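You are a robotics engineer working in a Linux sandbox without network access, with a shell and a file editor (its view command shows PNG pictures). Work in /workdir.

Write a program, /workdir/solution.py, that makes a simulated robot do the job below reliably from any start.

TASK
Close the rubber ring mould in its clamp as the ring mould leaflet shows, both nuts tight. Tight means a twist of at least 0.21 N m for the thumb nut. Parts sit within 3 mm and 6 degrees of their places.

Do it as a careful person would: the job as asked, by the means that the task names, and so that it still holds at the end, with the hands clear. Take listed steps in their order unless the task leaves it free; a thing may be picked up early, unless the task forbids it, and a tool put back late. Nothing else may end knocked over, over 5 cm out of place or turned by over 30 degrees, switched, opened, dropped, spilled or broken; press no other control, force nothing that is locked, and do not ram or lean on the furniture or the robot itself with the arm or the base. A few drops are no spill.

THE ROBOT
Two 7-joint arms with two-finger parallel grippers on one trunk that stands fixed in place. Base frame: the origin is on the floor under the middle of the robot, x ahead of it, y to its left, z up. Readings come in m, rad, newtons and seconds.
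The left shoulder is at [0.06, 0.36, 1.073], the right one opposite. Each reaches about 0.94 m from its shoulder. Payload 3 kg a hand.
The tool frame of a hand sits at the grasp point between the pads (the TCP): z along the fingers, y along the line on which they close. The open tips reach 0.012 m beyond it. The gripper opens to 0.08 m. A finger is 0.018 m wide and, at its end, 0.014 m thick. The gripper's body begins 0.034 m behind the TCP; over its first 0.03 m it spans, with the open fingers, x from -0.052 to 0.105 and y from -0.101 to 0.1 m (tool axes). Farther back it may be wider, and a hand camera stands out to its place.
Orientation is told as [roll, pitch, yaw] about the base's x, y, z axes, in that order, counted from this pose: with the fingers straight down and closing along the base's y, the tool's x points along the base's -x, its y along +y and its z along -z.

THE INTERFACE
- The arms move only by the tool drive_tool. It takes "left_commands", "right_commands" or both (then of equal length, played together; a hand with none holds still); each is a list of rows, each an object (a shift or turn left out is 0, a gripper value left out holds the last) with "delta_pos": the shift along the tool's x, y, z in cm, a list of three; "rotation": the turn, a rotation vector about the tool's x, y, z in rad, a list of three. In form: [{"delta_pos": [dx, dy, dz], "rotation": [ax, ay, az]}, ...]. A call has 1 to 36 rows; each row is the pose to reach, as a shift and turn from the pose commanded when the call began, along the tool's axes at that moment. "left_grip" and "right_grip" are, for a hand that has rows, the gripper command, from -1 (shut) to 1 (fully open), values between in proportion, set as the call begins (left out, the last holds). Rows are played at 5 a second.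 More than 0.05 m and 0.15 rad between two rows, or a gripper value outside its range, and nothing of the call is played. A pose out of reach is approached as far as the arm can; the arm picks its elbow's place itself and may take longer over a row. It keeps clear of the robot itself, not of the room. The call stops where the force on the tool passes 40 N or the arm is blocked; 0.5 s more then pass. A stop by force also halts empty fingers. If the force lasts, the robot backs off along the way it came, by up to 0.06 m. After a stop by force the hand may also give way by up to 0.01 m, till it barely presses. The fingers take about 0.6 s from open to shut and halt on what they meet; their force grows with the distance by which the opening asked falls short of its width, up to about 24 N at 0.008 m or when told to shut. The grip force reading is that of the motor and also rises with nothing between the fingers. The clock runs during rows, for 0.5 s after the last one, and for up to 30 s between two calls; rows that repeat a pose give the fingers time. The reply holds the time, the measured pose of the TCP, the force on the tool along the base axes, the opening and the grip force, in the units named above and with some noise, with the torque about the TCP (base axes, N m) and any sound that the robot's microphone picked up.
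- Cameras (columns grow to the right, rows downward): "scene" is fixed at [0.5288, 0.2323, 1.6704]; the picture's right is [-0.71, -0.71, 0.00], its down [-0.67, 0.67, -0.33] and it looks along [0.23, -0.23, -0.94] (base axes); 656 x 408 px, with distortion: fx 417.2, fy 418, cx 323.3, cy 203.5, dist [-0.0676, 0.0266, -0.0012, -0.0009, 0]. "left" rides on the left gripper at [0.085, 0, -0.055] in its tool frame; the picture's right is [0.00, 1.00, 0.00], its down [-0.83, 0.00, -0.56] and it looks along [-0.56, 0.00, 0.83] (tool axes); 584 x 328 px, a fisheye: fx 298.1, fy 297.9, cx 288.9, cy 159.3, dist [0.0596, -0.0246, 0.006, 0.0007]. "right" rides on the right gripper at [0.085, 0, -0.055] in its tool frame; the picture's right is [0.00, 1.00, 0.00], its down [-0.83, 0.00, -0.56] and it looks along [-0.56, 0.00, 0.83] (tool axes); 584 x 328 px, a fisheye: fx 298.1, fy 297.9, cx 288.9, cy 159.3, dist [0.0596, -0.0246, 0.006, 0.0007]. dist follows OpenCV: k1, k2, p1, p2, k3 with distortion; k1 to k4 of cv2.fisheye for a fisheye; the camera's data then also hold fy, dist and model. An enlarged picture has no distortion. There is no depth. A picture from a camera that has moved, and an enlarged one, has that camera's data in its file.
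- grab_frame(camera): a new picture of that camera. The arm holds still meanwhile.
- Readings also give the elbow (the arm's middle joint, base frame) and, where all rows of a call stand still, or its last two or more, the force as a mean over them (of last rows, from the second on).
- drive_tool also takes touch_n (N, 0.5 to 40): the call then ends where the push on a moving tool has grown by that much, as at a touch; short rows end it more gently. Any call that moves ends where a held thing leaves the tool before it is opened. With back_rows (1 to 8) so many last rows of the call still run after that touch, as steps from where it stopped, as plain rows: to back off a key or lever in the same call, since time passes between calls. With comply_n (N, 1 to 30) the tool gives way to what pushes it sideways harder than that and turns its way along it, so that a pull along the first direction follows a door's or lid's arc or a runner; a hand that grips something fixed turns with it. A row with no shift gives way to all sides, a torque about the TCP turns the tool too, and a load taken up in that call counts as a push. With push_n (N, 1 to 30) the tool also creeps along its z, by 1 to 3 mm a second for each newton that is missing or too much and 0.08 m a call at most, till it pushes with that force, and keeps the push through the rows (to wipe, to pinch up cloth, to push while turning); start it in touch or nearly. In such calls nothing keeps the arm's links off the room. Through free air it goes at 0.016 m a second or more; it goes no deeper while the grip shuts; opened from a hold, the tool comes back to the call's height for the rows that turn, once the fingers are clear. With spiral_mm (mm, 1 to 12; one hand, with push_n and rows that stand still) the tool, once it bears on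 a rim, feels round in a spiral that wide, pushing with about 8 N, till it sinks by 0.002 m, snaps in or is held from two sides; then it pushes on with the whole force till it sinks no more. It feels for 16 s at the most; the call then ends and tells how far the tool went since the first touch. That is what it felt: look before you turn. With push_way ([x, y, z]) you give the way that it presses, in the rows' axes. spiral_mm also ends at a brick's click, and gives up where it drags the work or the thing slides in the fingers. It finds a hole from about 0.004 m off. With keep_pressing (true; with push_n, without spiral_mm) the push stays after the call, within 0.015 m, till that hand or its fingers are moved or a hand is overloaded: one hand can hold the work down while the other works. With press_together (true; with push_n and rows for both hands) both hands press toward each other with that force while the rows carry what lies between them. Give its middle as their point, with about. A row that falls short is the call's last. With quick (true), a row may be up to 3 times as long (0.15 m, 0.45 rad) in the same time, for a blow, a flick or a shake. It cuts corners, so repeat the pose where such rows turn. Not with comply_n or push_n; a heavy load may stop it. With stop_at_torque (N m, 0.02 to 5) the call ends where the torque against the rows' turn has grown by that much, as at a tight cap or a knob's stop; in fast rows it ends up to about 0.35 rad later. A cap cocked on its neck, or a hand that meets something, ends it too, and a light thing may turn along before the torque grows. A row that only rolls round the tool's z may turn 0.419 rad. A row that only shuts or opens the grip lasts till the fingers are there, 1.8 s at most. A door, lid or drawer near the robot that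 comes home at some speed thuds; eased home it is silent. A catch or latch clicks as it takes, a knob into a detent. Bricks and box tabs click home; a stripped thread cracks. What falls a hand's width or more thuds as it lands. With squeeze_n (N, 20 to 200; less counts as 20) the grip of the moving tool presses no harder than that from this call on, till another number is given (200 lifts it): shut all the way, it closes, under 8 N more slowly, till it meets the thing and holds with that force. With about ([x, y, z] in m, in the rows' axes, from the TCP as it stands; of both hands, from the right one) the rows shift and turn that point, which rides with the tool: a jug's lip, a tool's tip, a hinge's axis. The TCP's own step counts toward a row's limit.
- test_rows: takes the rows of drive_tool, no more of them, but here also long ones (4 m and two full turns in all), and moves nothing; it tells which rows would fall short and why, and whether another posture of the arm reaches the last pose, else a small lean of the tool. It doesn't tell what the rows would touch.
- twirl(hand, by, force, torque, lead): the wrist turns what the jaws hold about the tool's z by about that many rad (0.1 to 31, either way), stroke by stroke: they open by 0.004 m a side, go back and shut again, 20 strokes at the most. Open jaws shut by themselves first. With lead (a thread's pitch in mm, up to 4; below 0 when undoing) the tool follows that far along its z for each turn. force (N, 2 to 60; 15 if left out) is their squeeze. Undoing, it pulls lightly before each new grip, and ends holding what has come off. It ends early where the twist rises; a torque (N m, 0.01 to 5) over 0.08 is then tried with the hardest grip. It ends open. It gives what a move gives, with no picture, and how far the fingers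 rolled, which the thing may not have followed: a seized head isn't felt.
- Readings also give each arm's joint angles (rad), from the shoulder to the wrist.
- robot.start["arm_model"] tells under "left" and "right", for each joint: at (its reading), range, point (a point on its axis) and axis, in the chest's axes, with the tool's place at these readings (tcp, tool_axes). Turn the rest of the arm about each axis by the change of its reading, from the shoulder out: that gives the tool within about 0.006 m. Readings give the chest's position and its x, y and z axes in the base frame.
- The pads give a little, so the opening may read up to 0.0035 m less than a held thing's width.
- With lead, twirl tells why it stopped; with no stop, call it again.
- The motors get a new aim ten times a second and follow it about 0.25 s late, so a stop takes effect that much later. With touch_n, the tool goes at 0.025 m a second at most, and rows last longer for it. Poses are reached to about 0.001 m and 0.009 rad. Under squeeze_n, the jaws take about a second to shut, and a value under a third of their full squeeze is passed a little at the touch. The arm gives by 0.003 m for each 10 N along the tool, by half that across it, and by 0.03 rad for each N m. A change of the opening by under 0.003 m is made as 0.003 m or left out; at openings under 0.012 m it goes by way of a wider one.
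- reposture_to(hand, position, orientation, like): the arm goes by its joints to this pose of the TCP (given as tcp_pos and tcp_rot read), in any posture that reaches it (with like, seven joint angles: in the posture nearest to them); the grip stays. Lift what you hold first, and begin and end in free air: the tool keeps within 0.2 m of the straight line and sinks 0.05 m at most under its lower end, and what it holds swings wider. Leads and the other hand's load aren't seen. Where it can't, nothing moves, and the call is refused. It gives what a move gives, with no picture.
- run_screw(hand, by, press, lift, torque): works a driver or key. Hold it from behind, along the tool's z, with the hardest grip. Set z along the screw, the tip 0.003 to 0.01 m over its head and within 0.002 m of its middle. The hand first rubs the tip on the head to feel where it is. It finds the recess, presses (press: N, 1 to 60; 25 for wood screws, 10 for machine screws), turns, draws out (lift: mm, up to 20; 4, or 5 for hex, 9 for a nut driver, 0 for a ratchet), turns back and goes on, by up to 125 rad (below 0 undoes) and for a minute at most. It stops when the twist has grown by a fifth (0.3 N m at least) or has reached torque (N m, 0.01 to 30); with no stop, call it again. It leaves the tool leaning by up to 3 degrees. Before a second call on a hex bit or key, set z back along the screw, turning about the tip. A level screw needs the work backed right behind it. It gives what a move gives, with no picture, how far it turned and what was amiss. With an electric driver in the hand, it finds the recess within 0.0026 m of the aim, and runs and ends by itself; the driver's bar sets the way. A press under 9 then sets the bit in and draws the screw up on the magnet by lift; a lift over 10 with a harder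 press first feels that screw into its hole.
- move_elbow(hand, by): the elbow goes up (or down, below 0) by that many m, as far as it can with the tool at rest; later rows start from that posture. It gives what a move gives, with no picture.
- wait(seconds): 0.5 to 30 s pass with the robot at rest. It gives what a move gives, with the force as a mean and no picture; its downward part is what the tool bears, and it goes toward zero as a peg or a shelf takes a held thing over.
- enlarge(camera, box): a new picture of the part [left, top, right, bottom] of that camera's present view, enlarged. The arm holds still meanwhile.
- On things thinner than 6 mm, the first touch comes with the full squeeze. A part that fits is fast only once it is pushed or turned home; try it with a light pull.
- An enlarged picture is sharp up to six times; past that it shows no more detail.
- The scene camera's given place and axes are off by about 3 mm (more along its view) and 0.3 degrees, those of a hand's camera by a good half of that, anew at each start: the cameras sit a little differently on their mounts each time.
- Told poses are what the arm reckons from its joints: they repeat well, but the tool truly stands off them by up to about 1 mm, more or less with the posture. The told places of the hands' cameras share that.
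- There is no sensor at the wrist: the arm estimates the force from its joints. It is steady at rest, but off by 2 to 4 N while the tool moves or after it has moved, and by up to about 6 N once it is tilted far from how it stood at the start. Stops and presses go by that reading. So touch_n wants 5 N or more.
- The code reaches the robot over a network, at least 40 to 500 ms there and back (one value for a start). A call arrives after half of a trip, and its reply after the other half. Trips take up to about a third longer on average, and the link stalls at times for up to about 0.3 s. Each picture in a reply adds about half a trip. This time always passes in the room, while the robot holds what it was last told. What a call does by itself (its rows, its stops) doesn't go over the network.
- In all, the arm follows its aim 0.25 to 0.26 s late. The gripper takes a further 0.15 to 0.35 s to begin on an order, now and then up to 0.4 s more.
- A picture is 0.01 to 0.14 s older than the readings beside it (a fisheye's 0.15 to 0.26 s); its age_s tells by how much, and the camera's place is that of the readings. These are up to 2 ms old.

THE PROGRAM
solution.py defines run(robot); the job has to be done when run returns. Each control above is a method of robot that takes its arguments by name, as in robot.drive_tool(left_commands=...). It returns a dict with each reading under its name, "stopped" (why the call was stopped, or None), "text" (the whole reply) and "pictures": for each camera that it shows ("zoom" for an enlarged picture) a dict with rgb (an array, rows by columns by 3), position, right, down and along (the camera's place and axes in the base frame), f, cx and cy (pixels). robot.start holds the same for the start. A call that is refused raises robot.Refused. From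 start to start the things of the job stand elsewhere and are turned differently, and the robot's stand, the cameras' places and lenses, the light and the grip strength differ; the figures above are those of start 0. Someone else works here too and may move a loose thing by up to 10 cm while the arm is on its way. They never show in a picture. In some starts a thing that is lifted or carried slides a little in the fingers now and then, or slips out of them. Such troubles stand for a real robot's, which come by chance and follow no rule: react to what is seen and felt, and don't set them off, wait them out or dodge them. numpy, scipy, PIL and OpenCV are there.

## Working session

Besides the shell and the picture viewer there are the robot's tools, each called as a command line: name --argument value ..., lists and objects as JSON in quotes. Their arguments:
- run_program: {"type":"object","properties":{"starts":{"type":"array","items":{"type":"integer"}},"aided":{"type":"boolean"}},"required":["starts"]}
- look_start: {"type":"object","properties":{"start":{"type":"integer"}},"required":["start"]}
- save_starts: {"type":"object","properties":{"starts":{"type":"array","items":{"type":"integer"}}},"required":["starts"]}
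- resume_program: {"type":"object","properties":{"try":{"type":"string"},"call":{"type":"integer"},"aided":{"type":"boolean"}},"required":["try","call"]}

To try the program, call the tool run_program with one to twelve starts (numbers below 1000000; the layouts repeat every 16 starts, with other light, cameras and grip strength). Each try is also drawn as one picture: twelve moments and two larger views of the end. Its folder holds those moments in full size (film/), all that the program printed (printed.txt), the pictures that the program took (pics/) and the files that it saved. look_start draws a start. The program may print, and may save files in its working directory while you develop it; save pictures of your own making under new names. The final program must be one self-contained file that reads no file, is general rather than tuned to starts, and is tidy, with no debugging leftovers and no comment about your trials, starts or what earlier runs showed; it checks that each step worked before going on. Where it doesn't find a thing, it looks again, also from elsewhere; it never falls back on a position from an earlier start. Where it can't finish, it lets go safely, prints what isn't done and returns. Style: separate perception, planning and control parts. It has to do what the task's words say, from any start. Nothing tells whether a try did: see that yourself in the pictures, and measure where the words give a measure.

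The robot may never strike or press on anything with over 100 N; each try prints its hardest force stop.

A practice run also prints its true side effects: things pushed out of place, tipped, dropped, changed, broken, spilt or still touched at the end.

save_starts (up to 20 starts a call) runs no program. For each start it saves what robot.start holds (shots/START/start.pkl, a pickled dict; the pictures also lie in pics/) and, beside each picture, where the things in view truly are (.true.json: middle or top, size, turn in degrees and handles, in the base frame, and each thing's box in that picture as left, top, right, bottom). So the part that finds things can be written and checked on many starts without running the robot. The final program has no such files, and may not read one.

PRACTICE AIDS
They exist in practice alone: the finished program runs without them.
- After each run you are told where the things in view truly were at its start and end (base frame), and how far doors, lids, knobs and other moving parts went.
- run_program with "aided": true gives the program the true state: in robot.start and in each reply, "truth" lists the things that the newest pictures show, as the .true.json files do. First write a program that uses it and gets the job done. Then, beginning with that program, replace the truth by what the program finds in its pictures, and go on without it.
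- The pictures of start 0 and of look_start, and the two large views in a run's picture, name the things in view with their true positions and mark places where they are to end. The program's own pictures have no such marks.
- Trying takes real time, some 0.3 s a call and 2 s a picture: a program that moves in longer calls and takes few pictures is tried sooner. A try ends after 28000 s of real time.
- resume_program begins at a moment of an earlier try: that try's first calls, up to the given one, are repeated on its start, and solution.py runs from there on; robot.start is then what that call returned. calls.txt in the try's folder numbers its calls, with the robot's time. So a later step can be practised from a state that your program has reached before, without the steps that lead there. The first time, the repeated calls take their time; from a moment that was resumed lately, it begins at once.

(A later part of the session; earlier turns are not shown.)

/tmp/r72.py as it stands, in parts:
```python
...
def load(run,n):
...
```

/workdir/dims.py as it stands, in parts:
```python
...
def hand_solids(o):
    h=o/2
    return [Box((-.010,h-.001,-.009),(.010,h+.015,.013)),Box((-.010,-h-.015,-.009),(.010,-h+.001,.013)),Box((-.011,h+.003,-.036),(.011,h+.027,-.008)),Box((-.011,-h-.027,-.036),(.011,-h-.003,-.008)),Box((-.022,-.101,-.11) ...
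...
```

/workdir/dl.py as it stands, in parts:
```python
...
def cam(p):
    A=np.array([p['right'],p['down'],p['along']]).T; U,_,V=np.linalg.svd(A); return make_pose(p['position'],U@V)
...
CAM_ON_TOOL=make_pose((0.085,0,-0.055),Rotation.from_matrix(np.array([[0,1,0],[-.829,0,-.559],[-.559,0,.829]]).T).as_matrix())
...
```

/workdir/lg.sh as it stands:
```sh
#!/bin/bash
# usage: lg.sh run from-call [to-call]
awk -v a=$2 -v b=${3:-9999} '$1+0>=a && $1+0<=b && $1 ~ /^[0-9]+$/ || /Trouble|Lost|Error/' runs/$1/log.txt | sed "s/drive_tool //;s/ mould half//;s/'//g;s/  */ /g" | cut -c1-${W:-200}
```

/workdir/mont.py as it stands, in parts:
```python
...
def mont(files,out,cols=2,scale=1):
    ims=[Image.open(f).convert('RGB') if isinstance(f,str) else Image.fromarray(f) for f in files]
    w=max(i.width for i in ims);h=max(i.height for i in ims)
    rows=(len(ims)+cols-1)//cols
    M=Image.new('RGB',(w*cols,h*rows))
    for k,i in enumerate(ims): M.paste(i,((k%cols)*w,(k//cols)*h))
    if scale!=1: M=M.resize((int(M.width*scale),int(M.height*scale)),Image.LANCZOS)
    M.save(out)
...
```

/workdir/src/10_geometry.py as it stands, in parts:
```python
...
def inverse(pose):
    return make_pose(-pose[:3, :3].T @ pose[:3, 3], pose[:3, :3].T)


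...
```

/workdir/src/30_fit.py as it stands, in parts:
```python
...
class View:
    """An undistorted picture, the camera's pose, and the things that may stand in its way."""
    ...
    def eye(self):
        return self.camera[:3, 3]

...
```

```bash
cd /workdir && cat mont.py; W=220 ./lg.sh 036_start85 159 212 | grep -v "  fit " | cut -c1-200; python -c "
from mont import mont
import cv2
L=[cv2.imread(f'runs/036_start85/pics/{n}_zoom.png')[...,::-1] for n in ('161','167','176','178','182','202')]
mont(L,'v/a.png',3,1)"
```

```text
import sys
from PIL import Image
def mont(files,out,cols=2,scale=1):
    ims=[Image.open(f).convert('RGB') if isinstance(f,str) else Image.fromarray(f) for f in files]
    w=max(i.width for i in ims);h=max(i.height for i in ims)
    rows=(len(ims)+cols-1)//cols
    M=Image.new('RGB',(w*cols,h*rows))
    for k,i in enumerate(ims): M.paste(i,((k%cols)*w,(k//cols)*h))
    if scale!=1: M=M.resize((int(M.width*scale),int(M.height*scale)),Image.LANCZOS)
    M.save(out)
if __name__=='__main__':
    mont(sys.argv[4:],sys.argv[1],int(sys.argv[2]),float(sys.argv[3]))
159 312 fit clamp v1 sup=0.91 d=[ 0.6 0.1 -0. ] r=[-0. -0. -0.] 
159 312 fit clamp v1 sup=0.92 d=[0. 0. 0.] r=[ 0. -0. -0.] 
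159 312 fit pink v1 sup=1.00 d=[ 0.7 -0.2 -0.3] r=[ 0. 0. -0.] 
159 312 fit pink v1 sup=1.00 d=[ 0.7 -0.2 -2.8] r=[ 0. 0. -0.] 
159 312 fit pink v1 sup=1.00 d=[ 0.6 -0.2 -5.3] r=[ 0. 0. -0.] 
159 312 fit pink v1 sup=1.00 d=[ 0.6 -0.2 -7.8] r=[ 0. 0. -0.] 
159 312 fit pink v1 sup=0.06 d=[ 0.7 -0.4 -0.8] r=[ 0. 0. -0.5] 
159 312 fit pink v1 sup=0.06 d=[ 0.7 0.1 -1.8] r=[ 0. -0. 0.9] 
159 312 fit pink v1 sup=0.14 d=[0.5 0.6 1.6] r=[-0. 0. 0.] 
159 312 INPLACE pink True mounted=True [(np.float64(-0.3), 1.0), (np.float64(-0.3), 1.0), (np.float64(-0.3), 1.0), (np.float64(-0.3), 1.0)]
159 312 carry_out pressure plate right cost=0.1 host=clamp tilt=[0.0, 0.0]
160 317 l n=20 {left_grip: 1.0} p=[ 378.5 498.9 1072.8] F=[0. 0.1 1.7] Mz=-0.07 w=79.8/0 j3=-0.07 j7=-0.37 ez=1.38 | 
161 322 r n=22 {right_grip: 0.5} p=[567.2 150.1 798.3] F=[ 1.6 -1.9 -1.2] Mz=-0.07 w=60.0/0 j3=0.50 j7=-0.72 ez=1.19 | 
162 322 fit pressure plate v1 sup=1.00 d=[1.5 0.3 0. ] r=[0. 0. 0.8] 
163 324 r n=7 {} p=[569.3 151. 765. ] F=[ 1.5 -0.6 -0.2] Mz=0.00 w=60.0/0 j3=0.47 j7=-0.73 ez=1.17 | 
164 326 r n=4 {touch_n: 7.0} p=[568.5 151.4 754.3] F=[ 1.3 -0.1 2.6] Mz=0.27 w=60.0/0 j3=0.47 j7=-0.73 ez=1.17 | 
165 327 r n=1 {right_grip: -1.0} p=[568.6 151.4 754.4] F=[ 0.8 -0.4 2.8] Mz=0.21 w=51.9/31 j3=0.47 j7=-0.73 ez=1.17 | 
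165 327 line_up 
166 329 r n=4 {} p=[568.6 150.8 769. ] F=[ 2.4 -0.2 -1.5] Mz=-0.18 w=51.9/30 j3=0.47 j7=-0.73 ez=1.18 | 
167 332 r n=17 {} p=[619.5 -15.6 852.4] F=[ 1.8 -1.2 -0.6] Mz=-0.02 w=0.0/23 j3=0.66 j7=-1.50 ez=1.26 | stopped in row 10 (right hand): the held thing left the tool; the commanded pose is now the meas
167 332 PRINT Set back: the part slipped out of the fingers.
168 337 r n=25 {right_grip: 1.0} p=[ 379.5 -499.8 1073.5] F=[ 1.3 -0.2 1.3] Mz=-0.01 w=80.1/0 j3=0.34 j7=-0.61 ez=1.37 | 
169 339 reposture_to r n=0 {hand: right, position: [0.38, -0.5, 1.0729], orientation: [0.0, 0.0, 0.0], like: [-0.41, -0.5, 0.0, 2.5, 0.0, 1.1, -0.41]} p=[ 379.9 -500.7 1072.8] F=[ 0.4 -0.7 2. ] Mz=0.1
170 342 r n=13 {right_grip: 1.0} p=[ 519.1 -159. 1086.1] F=[ 0.7 -0.1 -0.4] Mz=-0.05 w=80.1/0 j3=0.60 j7=0.38 ez=1.37 | 
172 345 r n=9 {right_grip: 1.0} p=[ 695.8 -159.8 1081. ] F=[1.1 0. 1.2] Mz=-0.09 w=80.1/0 j3=0.55 j7=0.43 ez=1.28 | 
174 349 r n=16 {right_grip: 1.0} p=[ 380.4 -500.9 1072.8] F=[-0.3 -1.5 0.6] Mz=0.10 w=80.1/0 j3=0.14 j7=-0.50 ez=1.38 | 
175 352 l n=13 {left_grip: 1.0} p=[ 519.5 159.8 1089.2] F=[ 0.4 0.1 -0.2] Mz=0.07 w=79.8/0 j3=0.39 j7=0.36 ez=1.37 | 
177 354 l n=9 {left_grip: 1.0} p=[ 697.3 159.4 1082.9] F=[-2. 0.5 0.8] Mz=-0.05 w=79.8/0 j3=0.32 j7=0.36 ez=1.28 | 
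178 354 survey -> [pressure plate]
179 363 l n=16 {left_grip: 1.0} p=[ 380. 499.9 1072.7] F=[ 0.2 -1.1 0.3] Mz=0.04 w=79.8/0 j3=-0.04 j7=-0.39 ez=1.38 | 
180 367 r n=18 {right_grip: 1.0} p=[ 714.6 -40.5 1056.1] F=[ 1.1 -2.1 -1.4] Mz=0.03 w=80.1/0 j3=0.59 j7=0.62 ez=1.27 | 
182 371 r n=12 {right_grip: 1.0} p=[ 588. -339.1 1088. ] F=[ 0.3 -2.2 -0.2] Mz=-0.19 w=80.1/0 j3=0.57 j7=0.13 ez=1.36 | 
184 374 r n=13 {right_grip: 1.0} p=[ 556.9 27.7 1084.7] F=[ 1.1 -0.9 -0.7] Mz=-0.13 w=80.1/0 j3=0.79 j7=0.36 ez=1.29 | 
186 378 r n=18 {right_grip: 1.0} p=[ 380.8 -500.4 1073.4] F=[-0.4 -1. -1. ] Mz=0.03 w=80.1/0 j3=0.16 j7=-0.51 ez=1.38 | 
187 383 l n=18 {left_grip: 1.0} p=[ 714.8 40.2 1058.1] F=[-0.4 -1.4 1.5] Mz=0.04 w=79.8/0 j3=0.40 j7=0.56 ez=1.27 | 
189 386 l n=12 {left_grip: 1.0} p=[ 589.9 340. 1087.6] F=[ 0.5 -0.9 0.1] Mz=-0.03 w=79.8/0 j3=0.35 j7=0.08 ez=1.36 | 
191 389 l n=13 {left_grip: 1.0} p=[ 560.2 -28.4 1085.4] F=[ 0.5 -0.5 0.2] Mz=-0.01 w=79.8/0 j3=0.56 j7=0.29 ez=1.30 | 
192 389 survey -> []
193 399 l n=9 {left_grip: 1.0} p=[653.7 -13.6 899.3] F=[-1.2 0.5 1.4] Mz=0.08 w=79.8/0 j3=0.49 j7=0.23 ez=1.27 | 
194 399 fit clamp v1 sup=0.61 d=[-0.4 0.2 -0.6] r=[ 0. 0. -0.3] 
194 399 fit clamp v1 sup=0.62 d=[-0.2 0.1 -0.1] r=[0. 0. 0.] 
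194 399 fit pink v1 sup=0.68 d=[ 0.2 -0.1 -0.1] r=[0. 0. 0.2] 
194 399 fit pressure plate v1 sup=0.29 d=[-0.6 -0.4 2.3] r=[-0. 0. 0.1] 
194 399 fit pressure plate v1 sup=0.29 d=[-0.6 -0.4 -0.1] r=[-0. 0. 0.1] 
194 399 fit pressure plate v1 sup=0.29 d=[-0.6 -0.4 -2.6] r=[-0. 0. 0.1] 
194 399 fit pressure plate v1 sup=0.28 d=[-0.6 -0.4 -5.1] r=[-0. 0. 0.1] 
194 399 fit pressure plate v1 sup=0.12 d=[-0.2 0. -1.1] r=[ 0. -0. -0.2] 
194 399 fit pressure plate v1 sup=0.10 d=[ 0. 0.2 -0.6] r=[-0. -0. -0.3] 
194 399 fit pressure plate v1 sup=0.10 d=[0.5 0.4 2.5] r=[-0. 0. -0.7] 
194 399 fit pressure plate v1 sup=0.10 d=[0.3 0.5 0.2] r=[-0. -0. -0.7] 
194 399 fit pressure plate v1 sup=0.12 d=[ 1.1 0.5 -0.1] r=[ 0. 0. -0.4] 
194 399 fit pressure plate v1 sup=0.13 d=[ 0.2 0.9 -0.7] r=[-0. 0. -0.3] 
194 399 fit pressure plate v1 sup=0.13 d=[0.2 1.1 0.6] r=[-0. 0. -0.4] 
194 399 fit pressure plate v1 sup=0.12 d=[0.7 1.2 0.6] r=[-0. 0. -0.3] 
194 399 fit pressure plate v1 sup=0.29 d=[ 0.2 -0.1 -0.2] r=[-0.4 0.5 -0.2] 
194 399 INPLACE pressure plate False mounted=False [(np.float64(2.3), 0.29), (np.float64(2.4), 0.29), (np.float64(2.4), 0.29), (np.float64(2.4), 0.28)]
194 399 PRINT Set back: the pressure plate cannot be brought to its place.
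195 404 l n=19 {left_grip: 1.0} p=[ 377.3 499.5 1070.8] F=[-0.9 0.6 1.2] Mz=-0.03 w=79.8/0 j3=0.11 j7=-0.48 ez=1.38 | 
196 408 r n=13 {right_grip: 1.0} p=[ 519.7 -159.8 1087.2] F=[ 0.5 -1.5 -1.1] Mz=-0.28 w=80.1/0 j3=0.70 j7=0.40 ez=1.37 | 
198 410 r n=9 {right_grip: 1.0} p=[ 695.8 -160.1 1082. ] F=[ 0.2 0.5 -1.6] Mz=0.07 w=80.1/0 j3=0.62 j7=0.45 ez=1.27 | 
200 414 r n=16 {right_grip: 1.0} p=[ 380.7 -499.4 1072.1] F=[1.6 0.2 1.7] Mz=-0.17 w=80.1/0 j3=0.23 j7=-0.55 ez=1.37 | 
201 417 l n=13 {left_grip: 1.0} p=[ 521.5 160.4 1088.8] F=[-0.2 -0.7 -0.1] Mz=-0.07 w=79.8/0 j3=0.61 j7=0.39 ez=1.37 | 
203 420 l n=9 {left_grip: 1.0} p=[ 697.3 160.1 1083.1] F=[-1.3 0.2 -0.3] Mz=0.06 w=79.8/0 j3=0.56 j7=0.43 ez=1.28 | 
204 420 survey -> [pressure plate]
205 428 l n=16 {left_grip: 1.0} p=[ 379. 499.5 1074. ] F=[-0.5 -0.2 0.3] Mz=0.06 w=79.8/0 j3=0.15 j7=-0.49 ez=1.38 | 
206 432 r n=18 {right_grip: 1.0} p=[ 713.9 -40.4 1054.2] F=[ 1.5 1.4 -0.3] Mz=-0.03 w=80.1/0 j3=0.68 j7=0.65 ez=1.26 | 
208 435 r n=12 {right_grip: 1.0} p=[ 587.4 -339.7 1087.4] F=[ 1.1 -1.1 0.2] Mz=-0.06 w=80.1/0 j3=0.74 j7=0.15 ez=1.36 | 
210 438 r n=13 {right_grip: 1.0} p=[ 558.9 28.7 1084.8] F=[ 0.3 -1.4 0.3] Mz=0.02 w=80.1/0 j3=0.84 j7=0.38 ez=1.29 | 
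212 443 r n=18 {right_grip: 1.0} p=[ 380.4 -500.8 1071.6] F=[-0.4 -1.7 0.5] Mz=-0.11 w=80.1/0 j3=0.26 j7=-0.56 ez=1.37 | 
```

View /workdir/v/a.png

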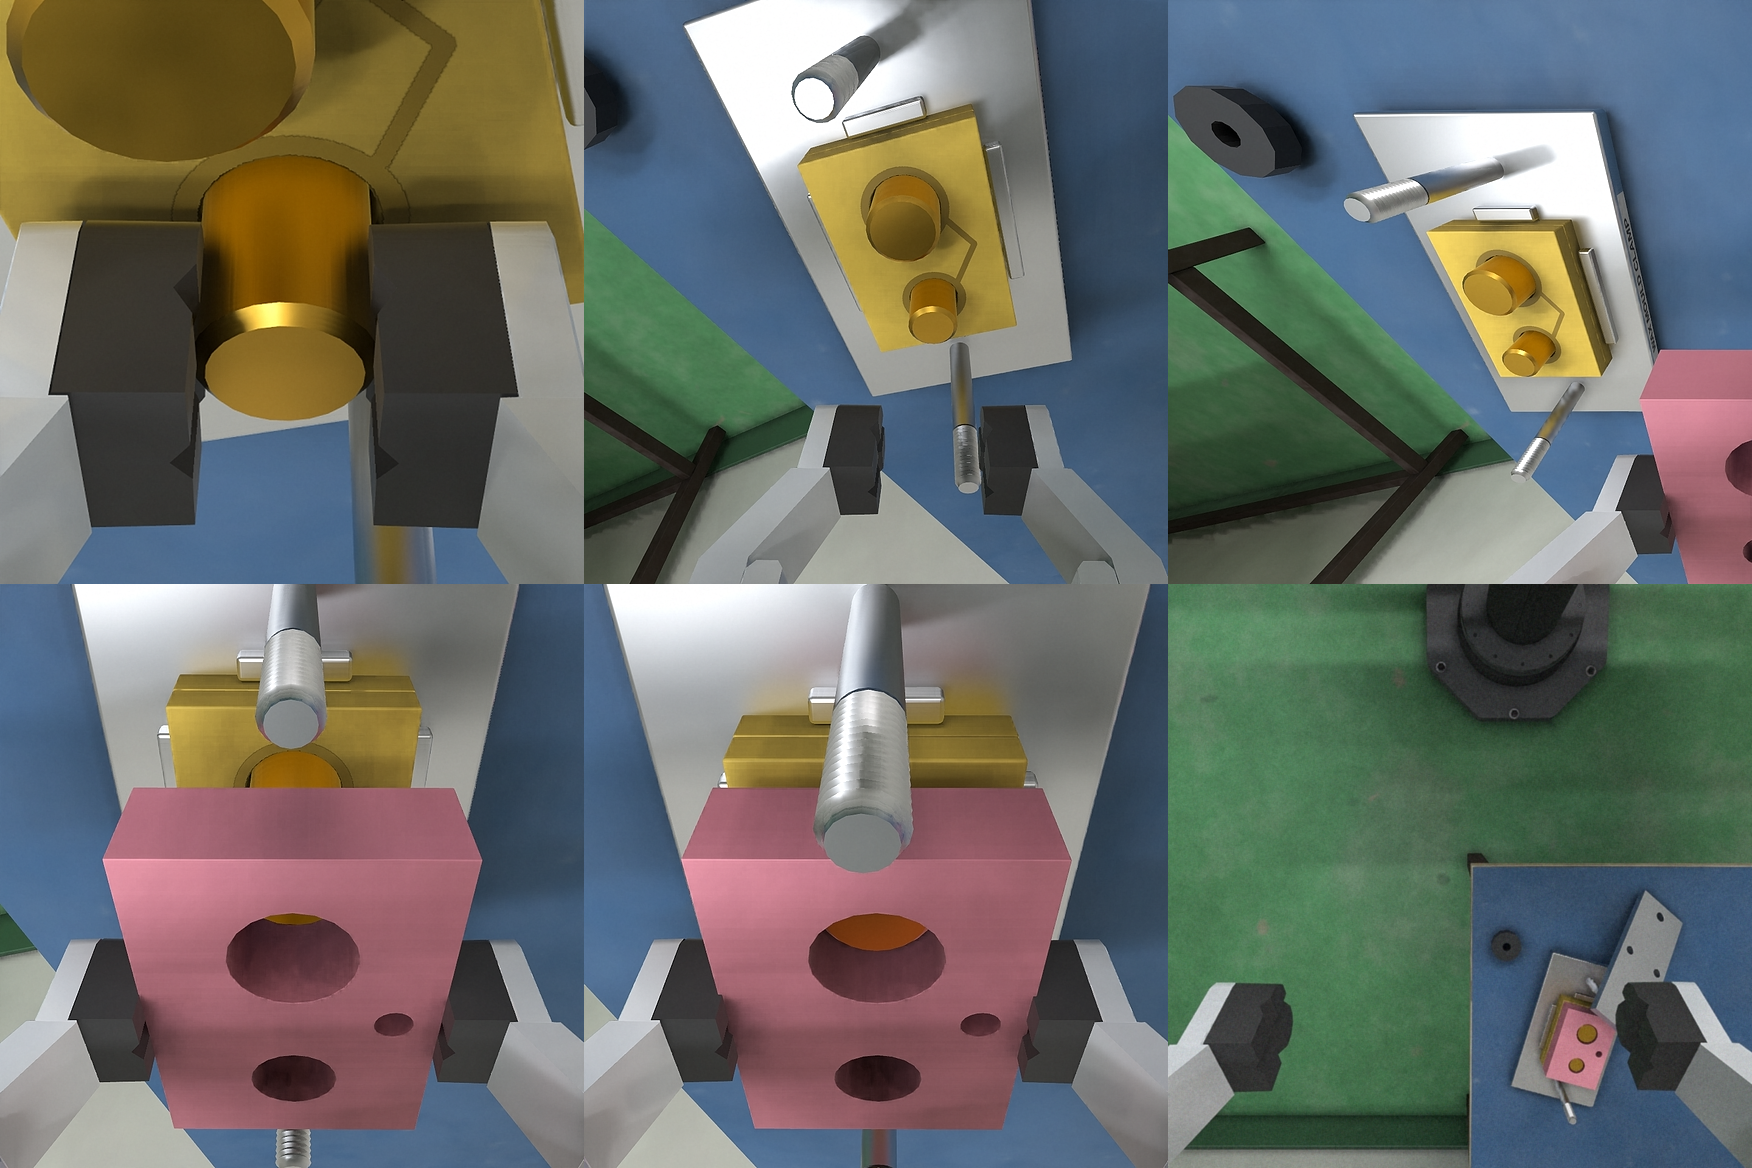

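```bash
cd /workdir && ls runs/036_start85/pics/*zoom.png | sed 's/.*\///;s/_zoom.png//' | tr '\n' ' '; echo; ls runs/036_start87/pics/*zoom.png | sed 's/.*\///;s/_zoom.png//' | tr '\n' ' '; echo; grep -n enlarge runs/036_start85/calls.txt | awk '{print $1}' | cut -d: -f1 | tr '\n' ' ' | cut -c1-600; echo; head -5 runs/036_start85/calls.txt;  W=220 ./lg.sh 036_start87 124 175 | grep -v "  fit " | grep -v "fit " | cut -c1-160
```

```text
005 007 011 014 021 023 026 028 031 035 037 040 042 046 061 063 067 069 072 074 089 091 098 100 105 112 118 123 125 132 134 139 141 146 148 155 157 161 167 169 176 178 182 184 189 192 202 204 208 210 214 216 218 222 224 226 228 232 234 237 239 243 245 247 251 254 256 258 263 268 270 273 276 279 281 283 287 289 291 293 297 299 304 306 309 311 313 317 319 321 323 327 330 333 335 338 340 342 346 348 350 352 356 358 361 364 367 369 371 375 377 379 382 386 388 391 393 396 398 401 404 406 408 410 414 416 420 422 425 427 429 432 434 436 439 444 446 450 452 455 457 459 463 465 467 469 473 475 478 480 484 486 488 491 493 495 497 501 503 507 509 512 514 516 520 522 524 526 531 533 536 538 541 543 545 548 550 552 554 559 561 564 566 569 571 573 577 579 581 583 
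005 007 012 015 025 028 030 033 035 041 043 046 048 051 055 059 067 069 074 078 083 090 092 097 099 104 108 115 117 121 127 131 138 140 144 146 151 153 164 166 169 171 175 177 179 183 185 187 190 193 195 198 201 204 207 209 213 215 217 220 224 226 229 231 234 237 252 255 258 260 264 267 269 273 275 277 280 284 286 289 291 295 297 299 302 304 306 309 313 315 318 320 322 324 330 332 336 338 342 344 346 349 351 353 355 360 362 365 367 369 371 378 380 383 385 387 391 397 399 403 405 407 409 416 418 421 423 425 427 432 434 438 440 443 445 447 450 452 454 457 459 464 466 470 472 475 477 479 483 485 487 489 493 495 498 500 502 505 
4 6 9 11 16 18 20 22 24 27 29 31 33 36 47 49 52 54 56 58 70 72 78 80 84 90 96 100 102 108 110 114 116 120 122 128 130 134 139 141 147 149 153 155 159 162 171 173 176 178 181 183 185 188 190 192 194 197 199 202 204 207 209 211 215 217 219 221 225 230 232 235 237 240 242 244 247 249 251 253 257 259 263 265 268 270 272 275 277 279 281 285 287 290 292 295 297 299 302 304 306 308 312 314 317 319 322 324 326 330 332 334 336 340 342 345 347 350 352 354 357 359 361 363 367 369 372 374 377 379 381 384 386 388 390 395 397 401 403 406 408 410 413 415 417 419 423 425 428 430 433 435 437 440 442 444 446 45

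1 3.0 s drive_tool
2 4.5 s reposture_to
3 7.0 s drive_tool
4 7.1 s enlarge
5 9.7 s drive_tool
124 263 INPLACE pink True mounted=True [(np.float64(-0.0), 1.0), (np.float64(-0.0), 1.0), (np.float64(-0.0), 1.0), (np.float64(-0.0), 1.0)]
124 263 carry_out pressure plate right cost=0.1 host=clamp tilt=[0.0, 0.0]
125 268 r n=17 {right_grip: 0.5} p=[473.3 146. 800.8] F=[-1.4 -0.3 0.5] Mz=-0.01 w=60.9/0 j3=0.32 j7=-0.64 ez=1.26 | 
127 270 r n=7 {} p=[475.4 145.9 765.5] F=[ 0. -0.1 -0.1] Mz=0.01 w=60.9/0 j3=0.30 j7=-0.62 ez=1.23 | 
128 271 r n=4 {touch_n: 7.0} p=[476.4 145.5 754.5] F=[-0.6 -0.1 0.1] Mz=-0.04 w=60.9/0 j3=0.29 j7=-0.63 ez=1.23 | 
129 273 r n=1 {right_grip: -1.0} p=[476.2 145.3 754.7] F=[-0.5 -0.2 0.7] Mz=-0.02 w=51.7/32 j3=0.29 j7=-0.62 ez=1.23 | 
129 273 line_up 
130 275 r n=4 {} p=[475.9 145.5 769.4] F=[ 0.1 0.5 -1.2] Mz=-0.02 w=51.7/32 j3=0.30 j7=-0.63 ez=1.24 | 
131 278 r n=17 {} p=[644.8 127.1 870.3] F=[-1. 0.3 0.4] Mz=0.05 w=0.0/25 j3=0.06 j7=0.35 ez=1.20 | stopped in row 14 (right hand): the held thing left the tool;
131 278 PRINT Set back: the part slipped out of the fingers.
132 283 r n=21 {right_grip: 1.0} p=[ 379.8 -500.1 1072.4] F=[-1. 0.2 0.7] Mz=-0.03 w=79.6/0 j3=-0.39 j7=-0.19 ez=1.37 | 
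133 285 reposture_to r n=0 {hand: right, position: [0.3799, -0.5, 1.073], orientation: [0.0, 0.0, 0.0], like: [-0.41, -0.5, 0.0, 2.5, 0.0, 1.1, -0.41]} p=[ 380.
134 288 r n=13 {right_grip: 1.0} p=[ 519.2 -161.2 1089.5] F=[-0.8 0.2 0.2] Mz=0.02 w=79.6/0 j3=0.59 j7=0.38 ez=1.37 | 
136 291 r n=9 {right_grip: 1.0} p=[ 696.4 -160.8 1082.2] F=[-0.9 1.5 0.5] Mz=0.08 w=79.6/0 j3=0.54 j7=0.43 ez=1.28 | 
138 295 r n=16 {right_grip: 1.0} p=[ 380.6 -501.4 1070.9] F=[-0.6 0. 1.2] Mz=-0.02 w=79.6/0 j3=0.13 j7=-0.50 ez=1.38 | 
139 298 l n=13 {left_grip: 1.0} p=[ 520.1 158.5 1088.7] F=[0.8 1.6 0. ] Mz=0.20 w=80.0/0 j3=0.35 j7=0.36 ez=1.37 | 
141 301 l n=9 {left_grip: 1.0} p=[ 697.4 160.1 1082.9] F=[-1.1 1.2 -1.2] Mz=0.31 w=80.0/0 j3=0.29 j7=0.36 ez=1.28 | 
142 301 survey -> [pressure plate]
143 311 l n=16 {left_grip: 1.0} p=[ 379.9 499.6 1072.6] F=[ 0.3 -1. -0.8] Mz=0.04 w=80.0/0 j3=-0.07 j7=-0.38 ez=1.38 | 
144 315 r n=18 {right_grip: 1.0} p=[ 713.6 -40. 1056.2] F=[0.1 0.5 0. ] Mz=0.09 w=79.6/0 j3=0.61 j7=0.62 ez=1.26 | 
146 318 r n=12 {right_grip: 1.0} p=[ 587.7 -340.7 1089.1] F=[-0.2 1.5 1.2] Mz=0.06 w=79.6/0 j3=0.59 j7=0.12 ez=1.36 | 
148 322 r n=13 {right_grip: 1.0} p=[ 561.6 27.4 1085. ] F=[-0.6 0.9 0.7] Mz=0.17 w=79.6/0 j3=0.76 j7=0.35 ez=1.29 | 
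150 327 r n=18 {right_grip: 1.0} p=[ 381.3 -500.5 1074.6] F=[ 0.7 -0.2 0.5] Mz=0.03 w=79.6/0 j3=0.17 j7=-0.51 ez=1.38 | 
151 331 l n=18 {left_grip: 1.0} p=[ 716.4 40.6 1056.6] F=[0.3 0.5 0.3] Mz=-0.11 w=80.0/0 j3=0.37 j7=0.55 ez=1.27 | 
153 334 l n=12 {left_grip: 1.0} p=[ 589.4 338.5 1088.3] F=[ 0.7 -0.2 -1.1] Mz=-0.02 w=80.0/0 j3=0.27 j7=0.07 ez=1.36 | 
155 338 l n=13 {left_grip: 1.0} p=[ 559.7 -29.3 1084.5] F=[ 0.7 -0.9 -0.6] Mz=0.03 w=80.0/0 j3=0.54 j7=0.29 ez=1.30 | 
156 338 survey -> []
157 354 l n=10 {left_grip: 1.0} p=[648.1 39.1 899.3] F=[ 0.3 -0.8 -0.6] Mz=-0.06 w=80.0/0 j3=0.45 j7=0.22 ez=1.30 | 
158 354 INPLACE pressure plate False mounted=False [(np.float64(1.8), 0.1), (np.float64(2.0), 0.07), (np.float64(7.5), 0.08), (np.float64(8.0), 0.1)]
158 354 PRINT Set back: the pressure plate cannot be brought to its place.
159 359 l n=18 {left_grip: 1.0} p=[ 378.8 499.8 1070.4] F=[ 0.7 -0.4 -0.9] Mz=-0.06 w=80.0/0 j3=0.07 j7=-0.45 ez=1.38 | 
160 362 r n=13 {right_grip: 1.0} p=[ 518.3 -160.6 1088.8] F=[-0.8 1.9 -0.1] Mz=0.16 w=79.6/0 j3=0.72 j7=0.39 ez=1.37 | 
162 365 r n=9 {right_grip: 1.0} p=[ 695.8 -161.1 1081.3] F=[0.1 1.3 0.5] Mz=0.02 w=79.6/0 j3=0.63 j7=0.45 ez=1.27 | 
164 369 r n=16 {right_grip: 1.0} p=[ 381.2 -501. 1074.8] F=[-0.2 0.2 -0.6] Mz=0.05 w=79.6/0 j3=0.23 j7=-0.55 ez=1.37 | 
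165 373 l n=13 {left_grip: 1.0} p=[ 519.7 159.6 1089.6] F=[-0.4 -0.4 -1.2] Mz=-0.09 w=80.0/0 j3=0.58 j7=0.38 ez=1.37 | 
167 375 l n=9 {left_grip: 1.0} p=[ 697.6 158.7 1083.7] F=[ 0.4 0. -2.3] Mz=0.11 w=80.0/0 j3=0.49 j7=0.41 ez=1.28 | 
168 375 survey -> [pressure plate]
169 385 l n=16 {left_grip: 1.0} p=[ 379.5 499.2 1072.7] F=[ 0.2 -0.3 -0.6] Mz=0.00 w=80.0/0 j3=0.12 j7=-0.48 ez=1.38 | 
170 390 r n=18 {right_grip: 1.0} p=[ 714.9 -41.4 1054.8] F=[-0.4 -0.2 -0.5] Mz=0.01 w=79.6/0 j3=0.67 j7=0.64 ez=1.26 | 
172 393 r n=12 {right_grip: 1.0} p=[ 588. -340.9 1087.7] F=[0.3 1.4 0.2] Mz=0.03 w=79.6/0 j3=0.73 j7=0.15 ez=1.36 | 
174 397 r n=13 {right_grip: 1.0} p=[ 559. 27.2 1084.4] F=[-0.8 1.3 0.5] Mz=0.13 w=79.6/0 j3=0.84 j7=0.38 ez=1.29 | 
```

```bash
cd /workdir && cat >> dl.py <<'E'
def call_views(run,width=0.08):
    calls=[int(l.split()[0]) for l in open(f'/workdir/runs/{run}/calls.txt') if 'enlarge' in l]
    F=sorted(glob.glob(f'/workdir/runs/{run}/pics/*_zoom.png'))
    calls=calls[-len(F):]
    def get(n,mount=np.eye(4),width=width):
        f=F[calls.index(n)];j=json.load(open(f[:-3]+'json'));j['rgb']=cv2.imread(f)[...,::-1]
        c=cam(j);return View(j,c@mount,[(hand_solids(width),c@inverse(CAM_ON_TOOL))])
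    return calls,get
E
python -c "
from dl import *
c,g=call_views('036_start85');mont([g(n).rgb for n in c if 171<=n<=194],'v/a.png',4,.75)
c,g=call_views('036_start87');mont([g(n).rgb for n in c if 135<=n<=158],'v/b.png',4,.75)"; cat /tmp/r72.py
```

```text
import sys; sys.path.insert(0,'/workdir')
from dl import *
import zlib
def load(run,n):
    S=pickle.loads(zlib.decompress(open(f'/workdir/runs/{run}/states.z','rb').read()))
    st=S[n]
    if isinstance(st,bytes): st=pickle.loads(zlib.decompress(st))
    sc=Scene();T=[sc.clamp]+sc.parts
    for t,p in zip(T,st['poses']): t.pose=p
    sc.mounted=[T[i] for i in st['mounted']];sc.table=st['table'];sc.clutter=st['clutter'].astype(np.float32)
    sc.bare=np.unpackbits(st['bare']).reshape(Grid.SHAPE)>0
    s=st['start']
    P=Planner(sc,{side:Reach(s['arm_model'][side],np.array(s['chest position'])) for side in('right','left')})
    return sc,P
if __name__=='__main__':
    sc,P=load('031_start72',129)
    t=sc.slim
    t.pose=flat_pose(.7194,.1078,sc.table,np.arctan2(96.7-119.1,716.7-722.1))@SLIM.rests[0]
    print(t.position)
    Grid.paint(sc.clutter, corners_of((t.shape.padded(8 * MM), t.pose)), 0.0)
    ter=Terrain(sc,[t])
    print(P.toppled_grips(t,ter,STEADY_TILTS), P.upright_slacks(t.position))
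    im=np.clip(ter.heights*4000,0,255).astype(np.uint8)
    im=cv2.cvtColor(im,cv2.COLOR_GRAY2BGR); im[~sc.bare&(ter.heights==0)]=(80,0,0)
    for p in corners_of((t.shape.solids,t.pose)):
        c=Grid.cells(p); im[c]=(0,255,255)
    c=Grid.cells(t.position);print(c,Grid.SHAPE)
    cv2.imwrite('v/a.png',cv2.resize(im[c[0]-100:c[0]+100,c[1]-100:c[1]+100],None,fx=4,fy=4,interpolation=0))
```

View /workdir/v/a.png

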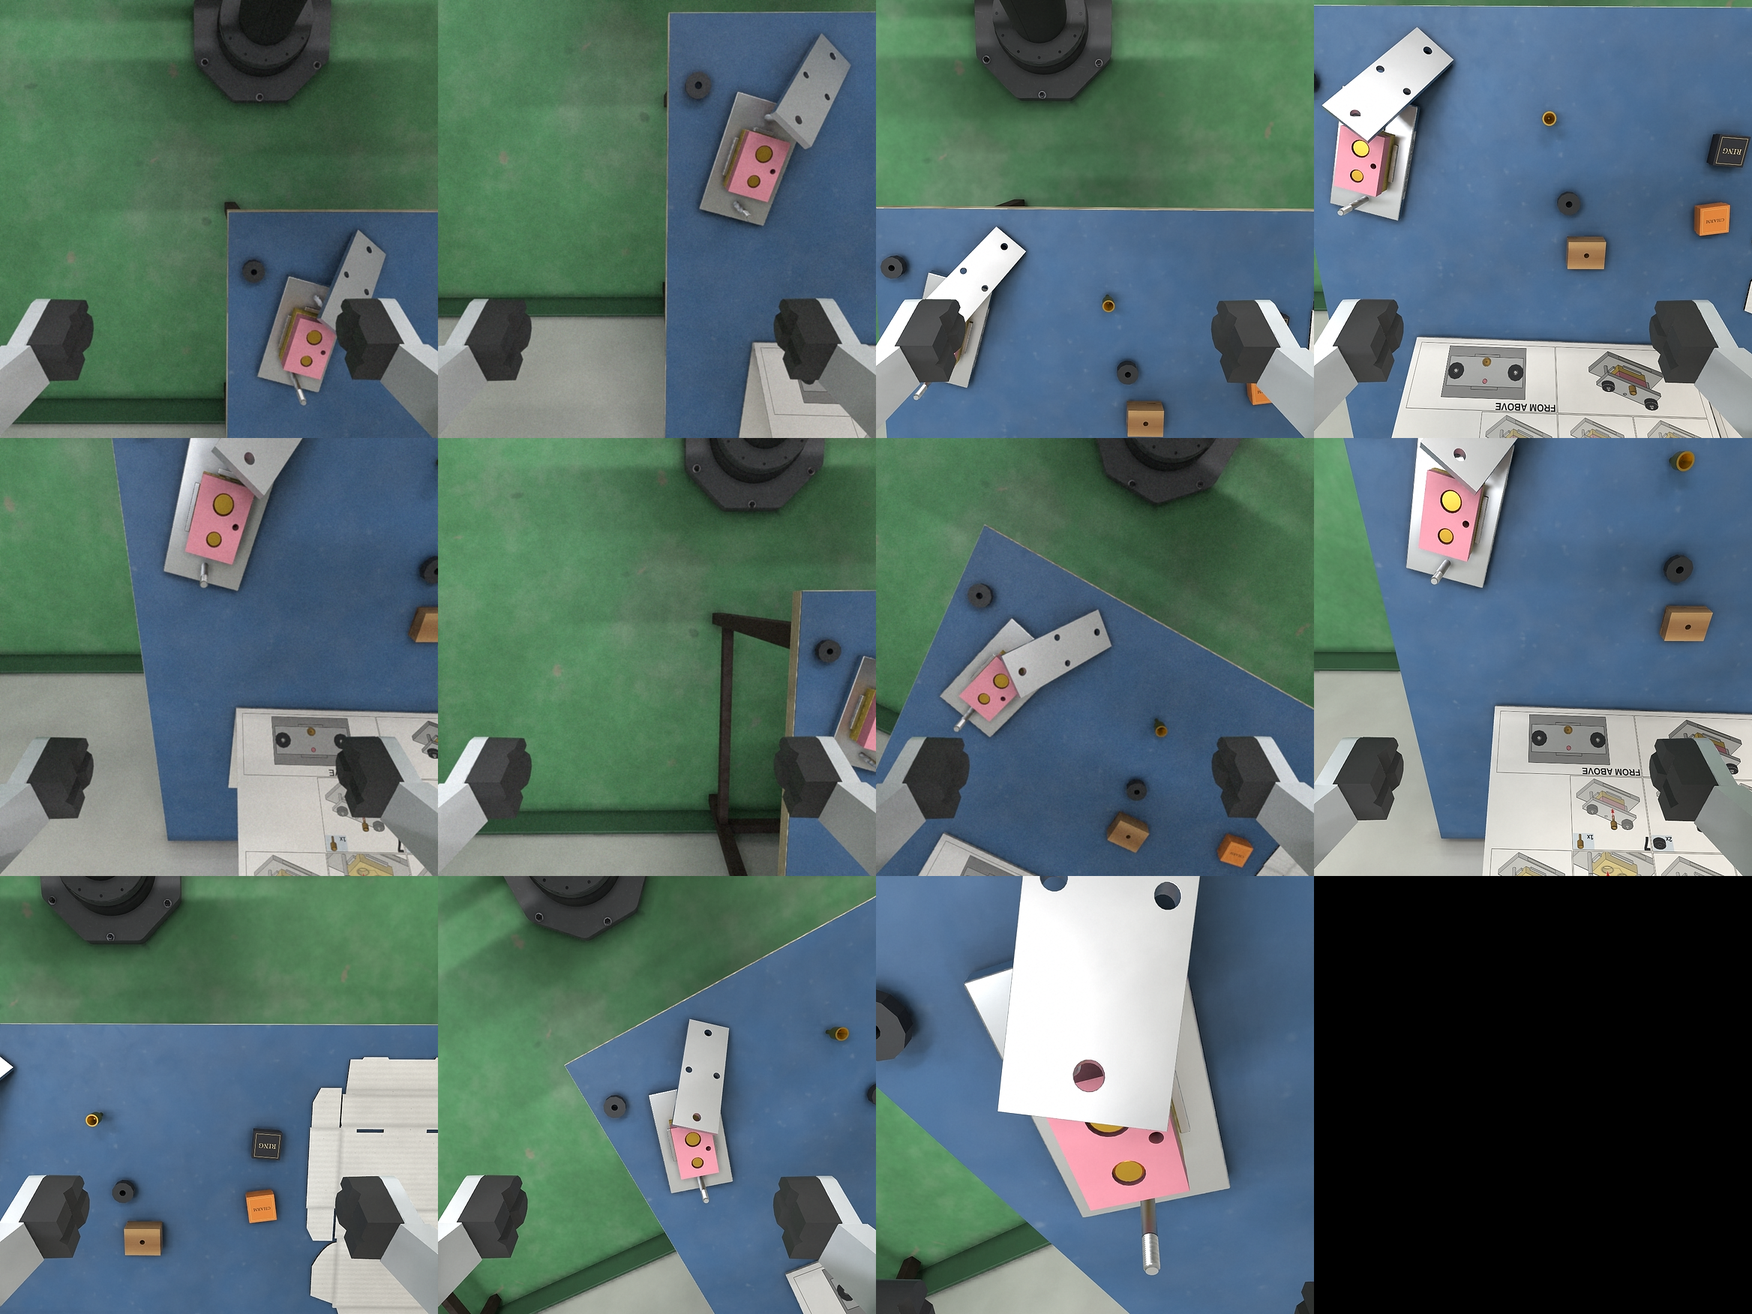

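View /workdir/v/b.png

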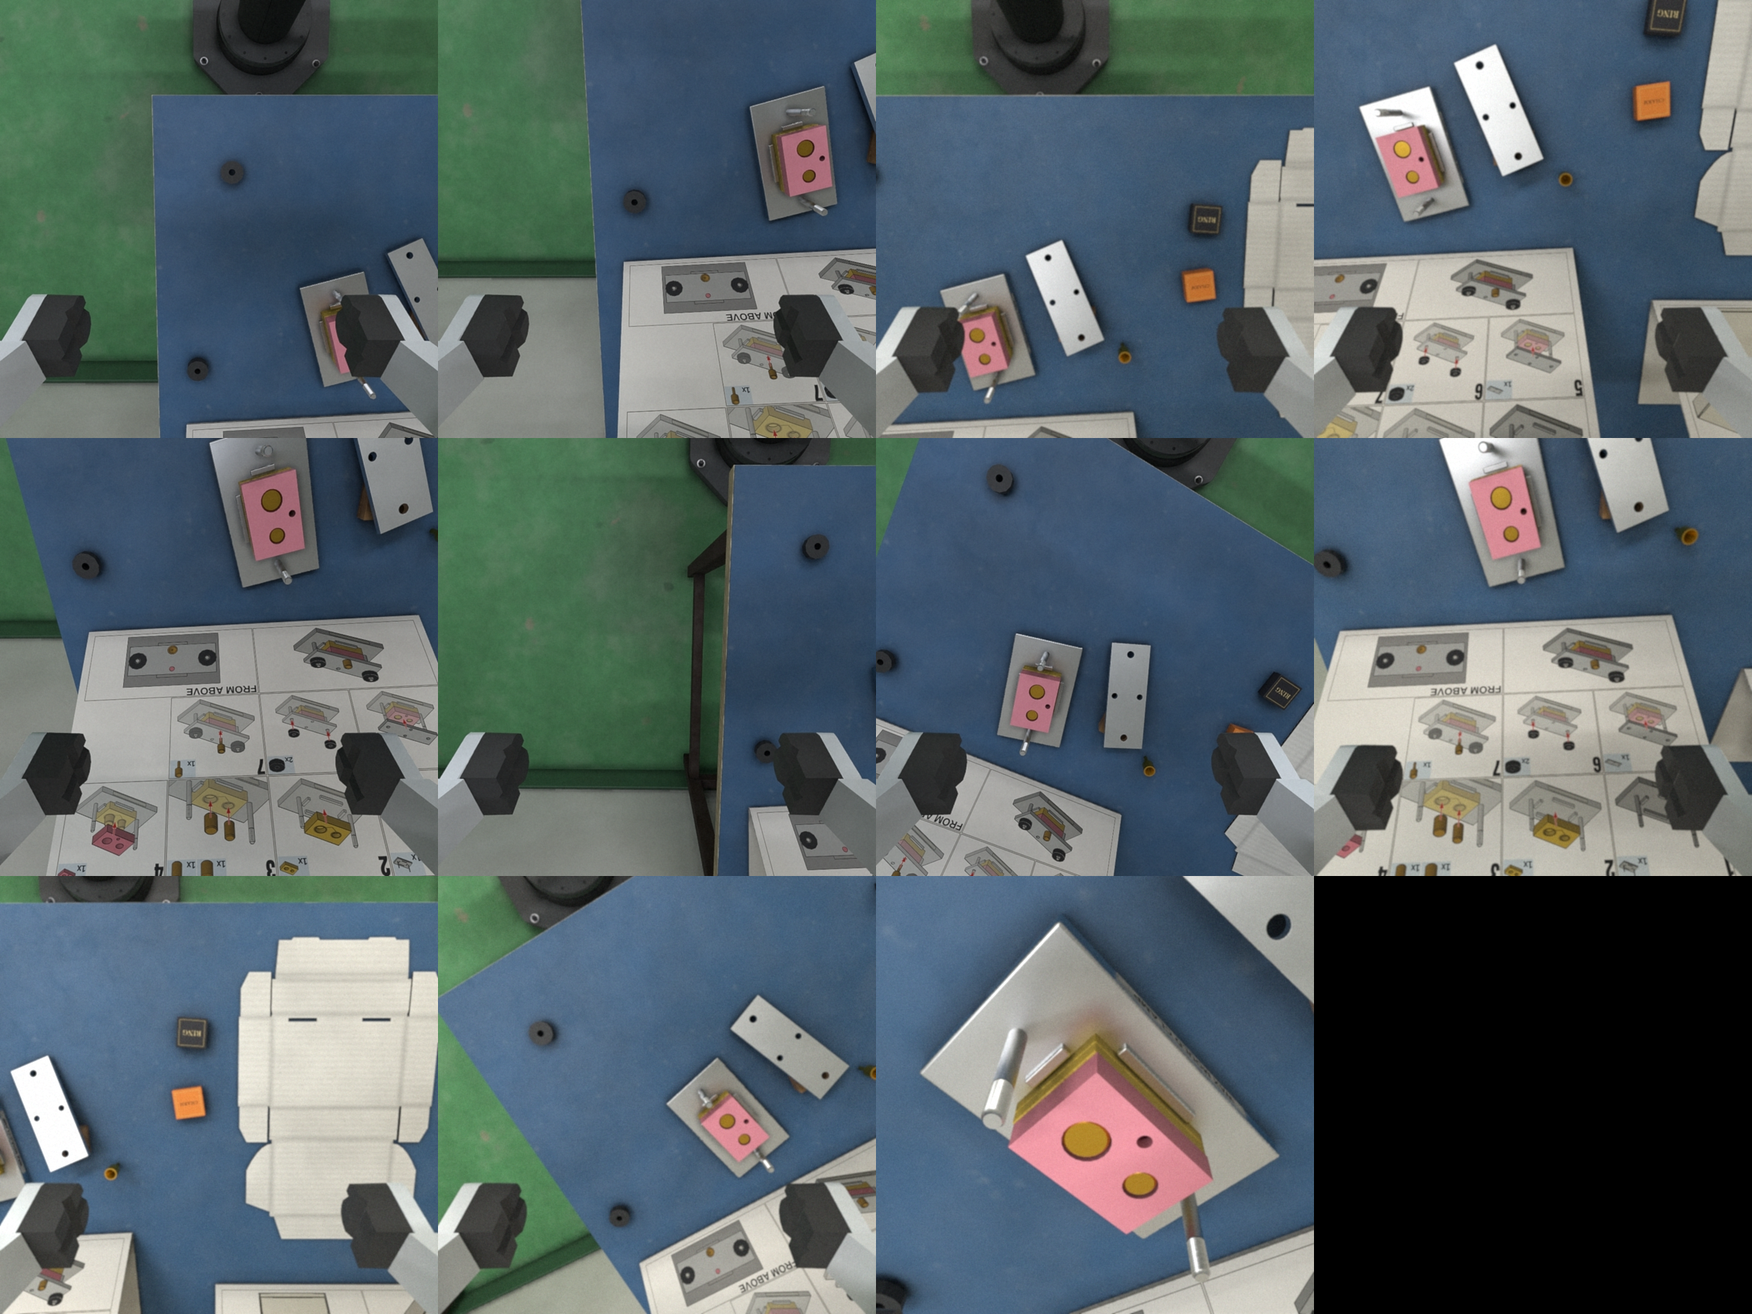

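```bash
cd /workdir && for r in runs/0*; do [ -f $r/log.txt ] || continue; awk -v r=$r '/carry_out|slide /{last=$4" "$5; n++} /held thing left/{match($0,/p=\[[^]]*\]/); print r, $1, n, last, substr($0,RSTART,RLENGTH)}' $r/log.txt; done; ls runs | wc -l; for r in runs/0[23]*; do echo -n "${r#runs/}:$(tail -1 $r/printed.txt 2>/dev/null| cut -c1-22) "; done
```

```text
runs/019_start7 133 6 pressure plate p=[529.9 144.2 804.9]
runs/022_start33 39 1 clamp right p=[656.5  24.4 781.1]
runs/022_start37 63 2 clamp right p=[736.5 -29.8 781.5]
runs/022_start37 241 12 clamp right p=[735.9 -29.3 779.1]
runs/022_start40 86 2 stout core p=[520.5 -60.3 840.7]
runs/025_start50 279 8 sprue bush p=[623.7  85.5 855. ]
runs/025_start51 125 5 pressure plate p=[603.4 172.7 792.5]
runs/025_start52 145 5 pressure plate p=[618.7   6.3 819.4]
runs/025_start54 46 1 clamp right p=[746.3 -25.2 802.1]
runs/025_start54 66 2 clamp right p=[737.  -35.8 800.9]
runs/025_start54 109 4 stout core p=[716.7 -35.6 846.4]
runs/025_start54 229 11 clamp right p=[740.5 -51.5 782. ]
runs/025_start54 250 12 clamp right p=[741.3 -53.6 781.5]
runs/025_start56 46 1 yellow mould p=[649.2 194.8 807.4]
runs/025_start56 120 5 slim core p=[708.7  49.7 777.9]
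runs/025_start58 335 8 sprue bush p=[802.6 242.9 844.2]
runs/025_start58 352 9 sprue bush p=[788.  236.8 837.9]
runs/025_start63 43 1 clamp right p=[784.8 -46.4 812.4]
runs/029_start64 215 5 clamp left p=[739.8   3.6 802.1]
runs/029_start64 236 6 clamp left p=[744.4  -0.1 781. ]
runs/030_start70 46   p=[749.3 -25.2 774.4]
runs/031_start72 83 3 slim core p=[602.3  49.4 846.7]
runs/031_start73 121 5 slim core p=[793.7  40.  796.4]
runs/031_start73 313 11 sprue bush p=[586.6 125.1 787.9]
runs/031_start75 266 10 sprue bush p=[582.5 -83.2 845.5]
runs/031_start80 119 5 stout core p=[674.1 188.9 810.9]
runs/031_start80 142 6 stout core p=[735.3  30.7 826. ]
runs/032_start72 207 6 pressure plate p=[463.2  55.1 870.3]
runs/036_start85 167 7 pressure plate p=[619.5 -15.6 852.4]
runs/036_start87 131 5 pressure plate p=[644.8 127.1 870.3]
94
020_start2: 021_start2: 022_start32:294 The mould is close 022_start33:413 The mould is close 022_start37:278 Not done: the yell 022_start40:312 Not done: the stou 022_start41:390 The mould is close 022_start43:854 Not done: the spru 022_start44:344 The mould is close 023_start43: 024_start43: 025_start50:310 The mould is close 025_start51:293 The mould is close 025_start52:498 The mould is close 025_start53:298 The mould is close 025_start54:455 Not done: the spru 025_start55:459 Not done: the pres 025_start56:289 Not done: the spru 025_start58:484 The mould is close 025_start59:286 The mould is close 025_start61:423 Not done: the thum 025_start62:275 The mould is close 025_start63:329 The mould is close 026_start55:KeyError: 'time' 027_start55:press4.0 370.7 [692.4  028_start55:row0.05 380.1 [676.3   029_start64:465 The mould is close 029_start69:278 The mould is close 029_start70:295 The mould is close 029_start79:300 The mould is close 030_start70: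 031_start66:279 The mould is close 031_start67:317 The mould is close 031_start68:296 The mould is close 031_start71:303 The mould is close 031_start72:315 Not done: the slim 031_start73:354 The mould is close 031_start74:318 The mould is close 031_start75:305 The mould is close 031_start76:284 The mould is close 031_start77:37 Set back: the thumb 031_start78:269 The mould is close 031_start80:365 The mould is close 032_start72:357 The mould is close 033_start67: 034_start67: 035_start67: 036_start81:809 Not done: the spru 036_start82:264 The mould is close 036_start83:268 The mould is close 036_start84:248 The mould is close 036_start85:531 Not done: the pres 036_start86:291 The mould is close 036_start87:457 Not done: the pres 036_start88:265 The mould is close 
```

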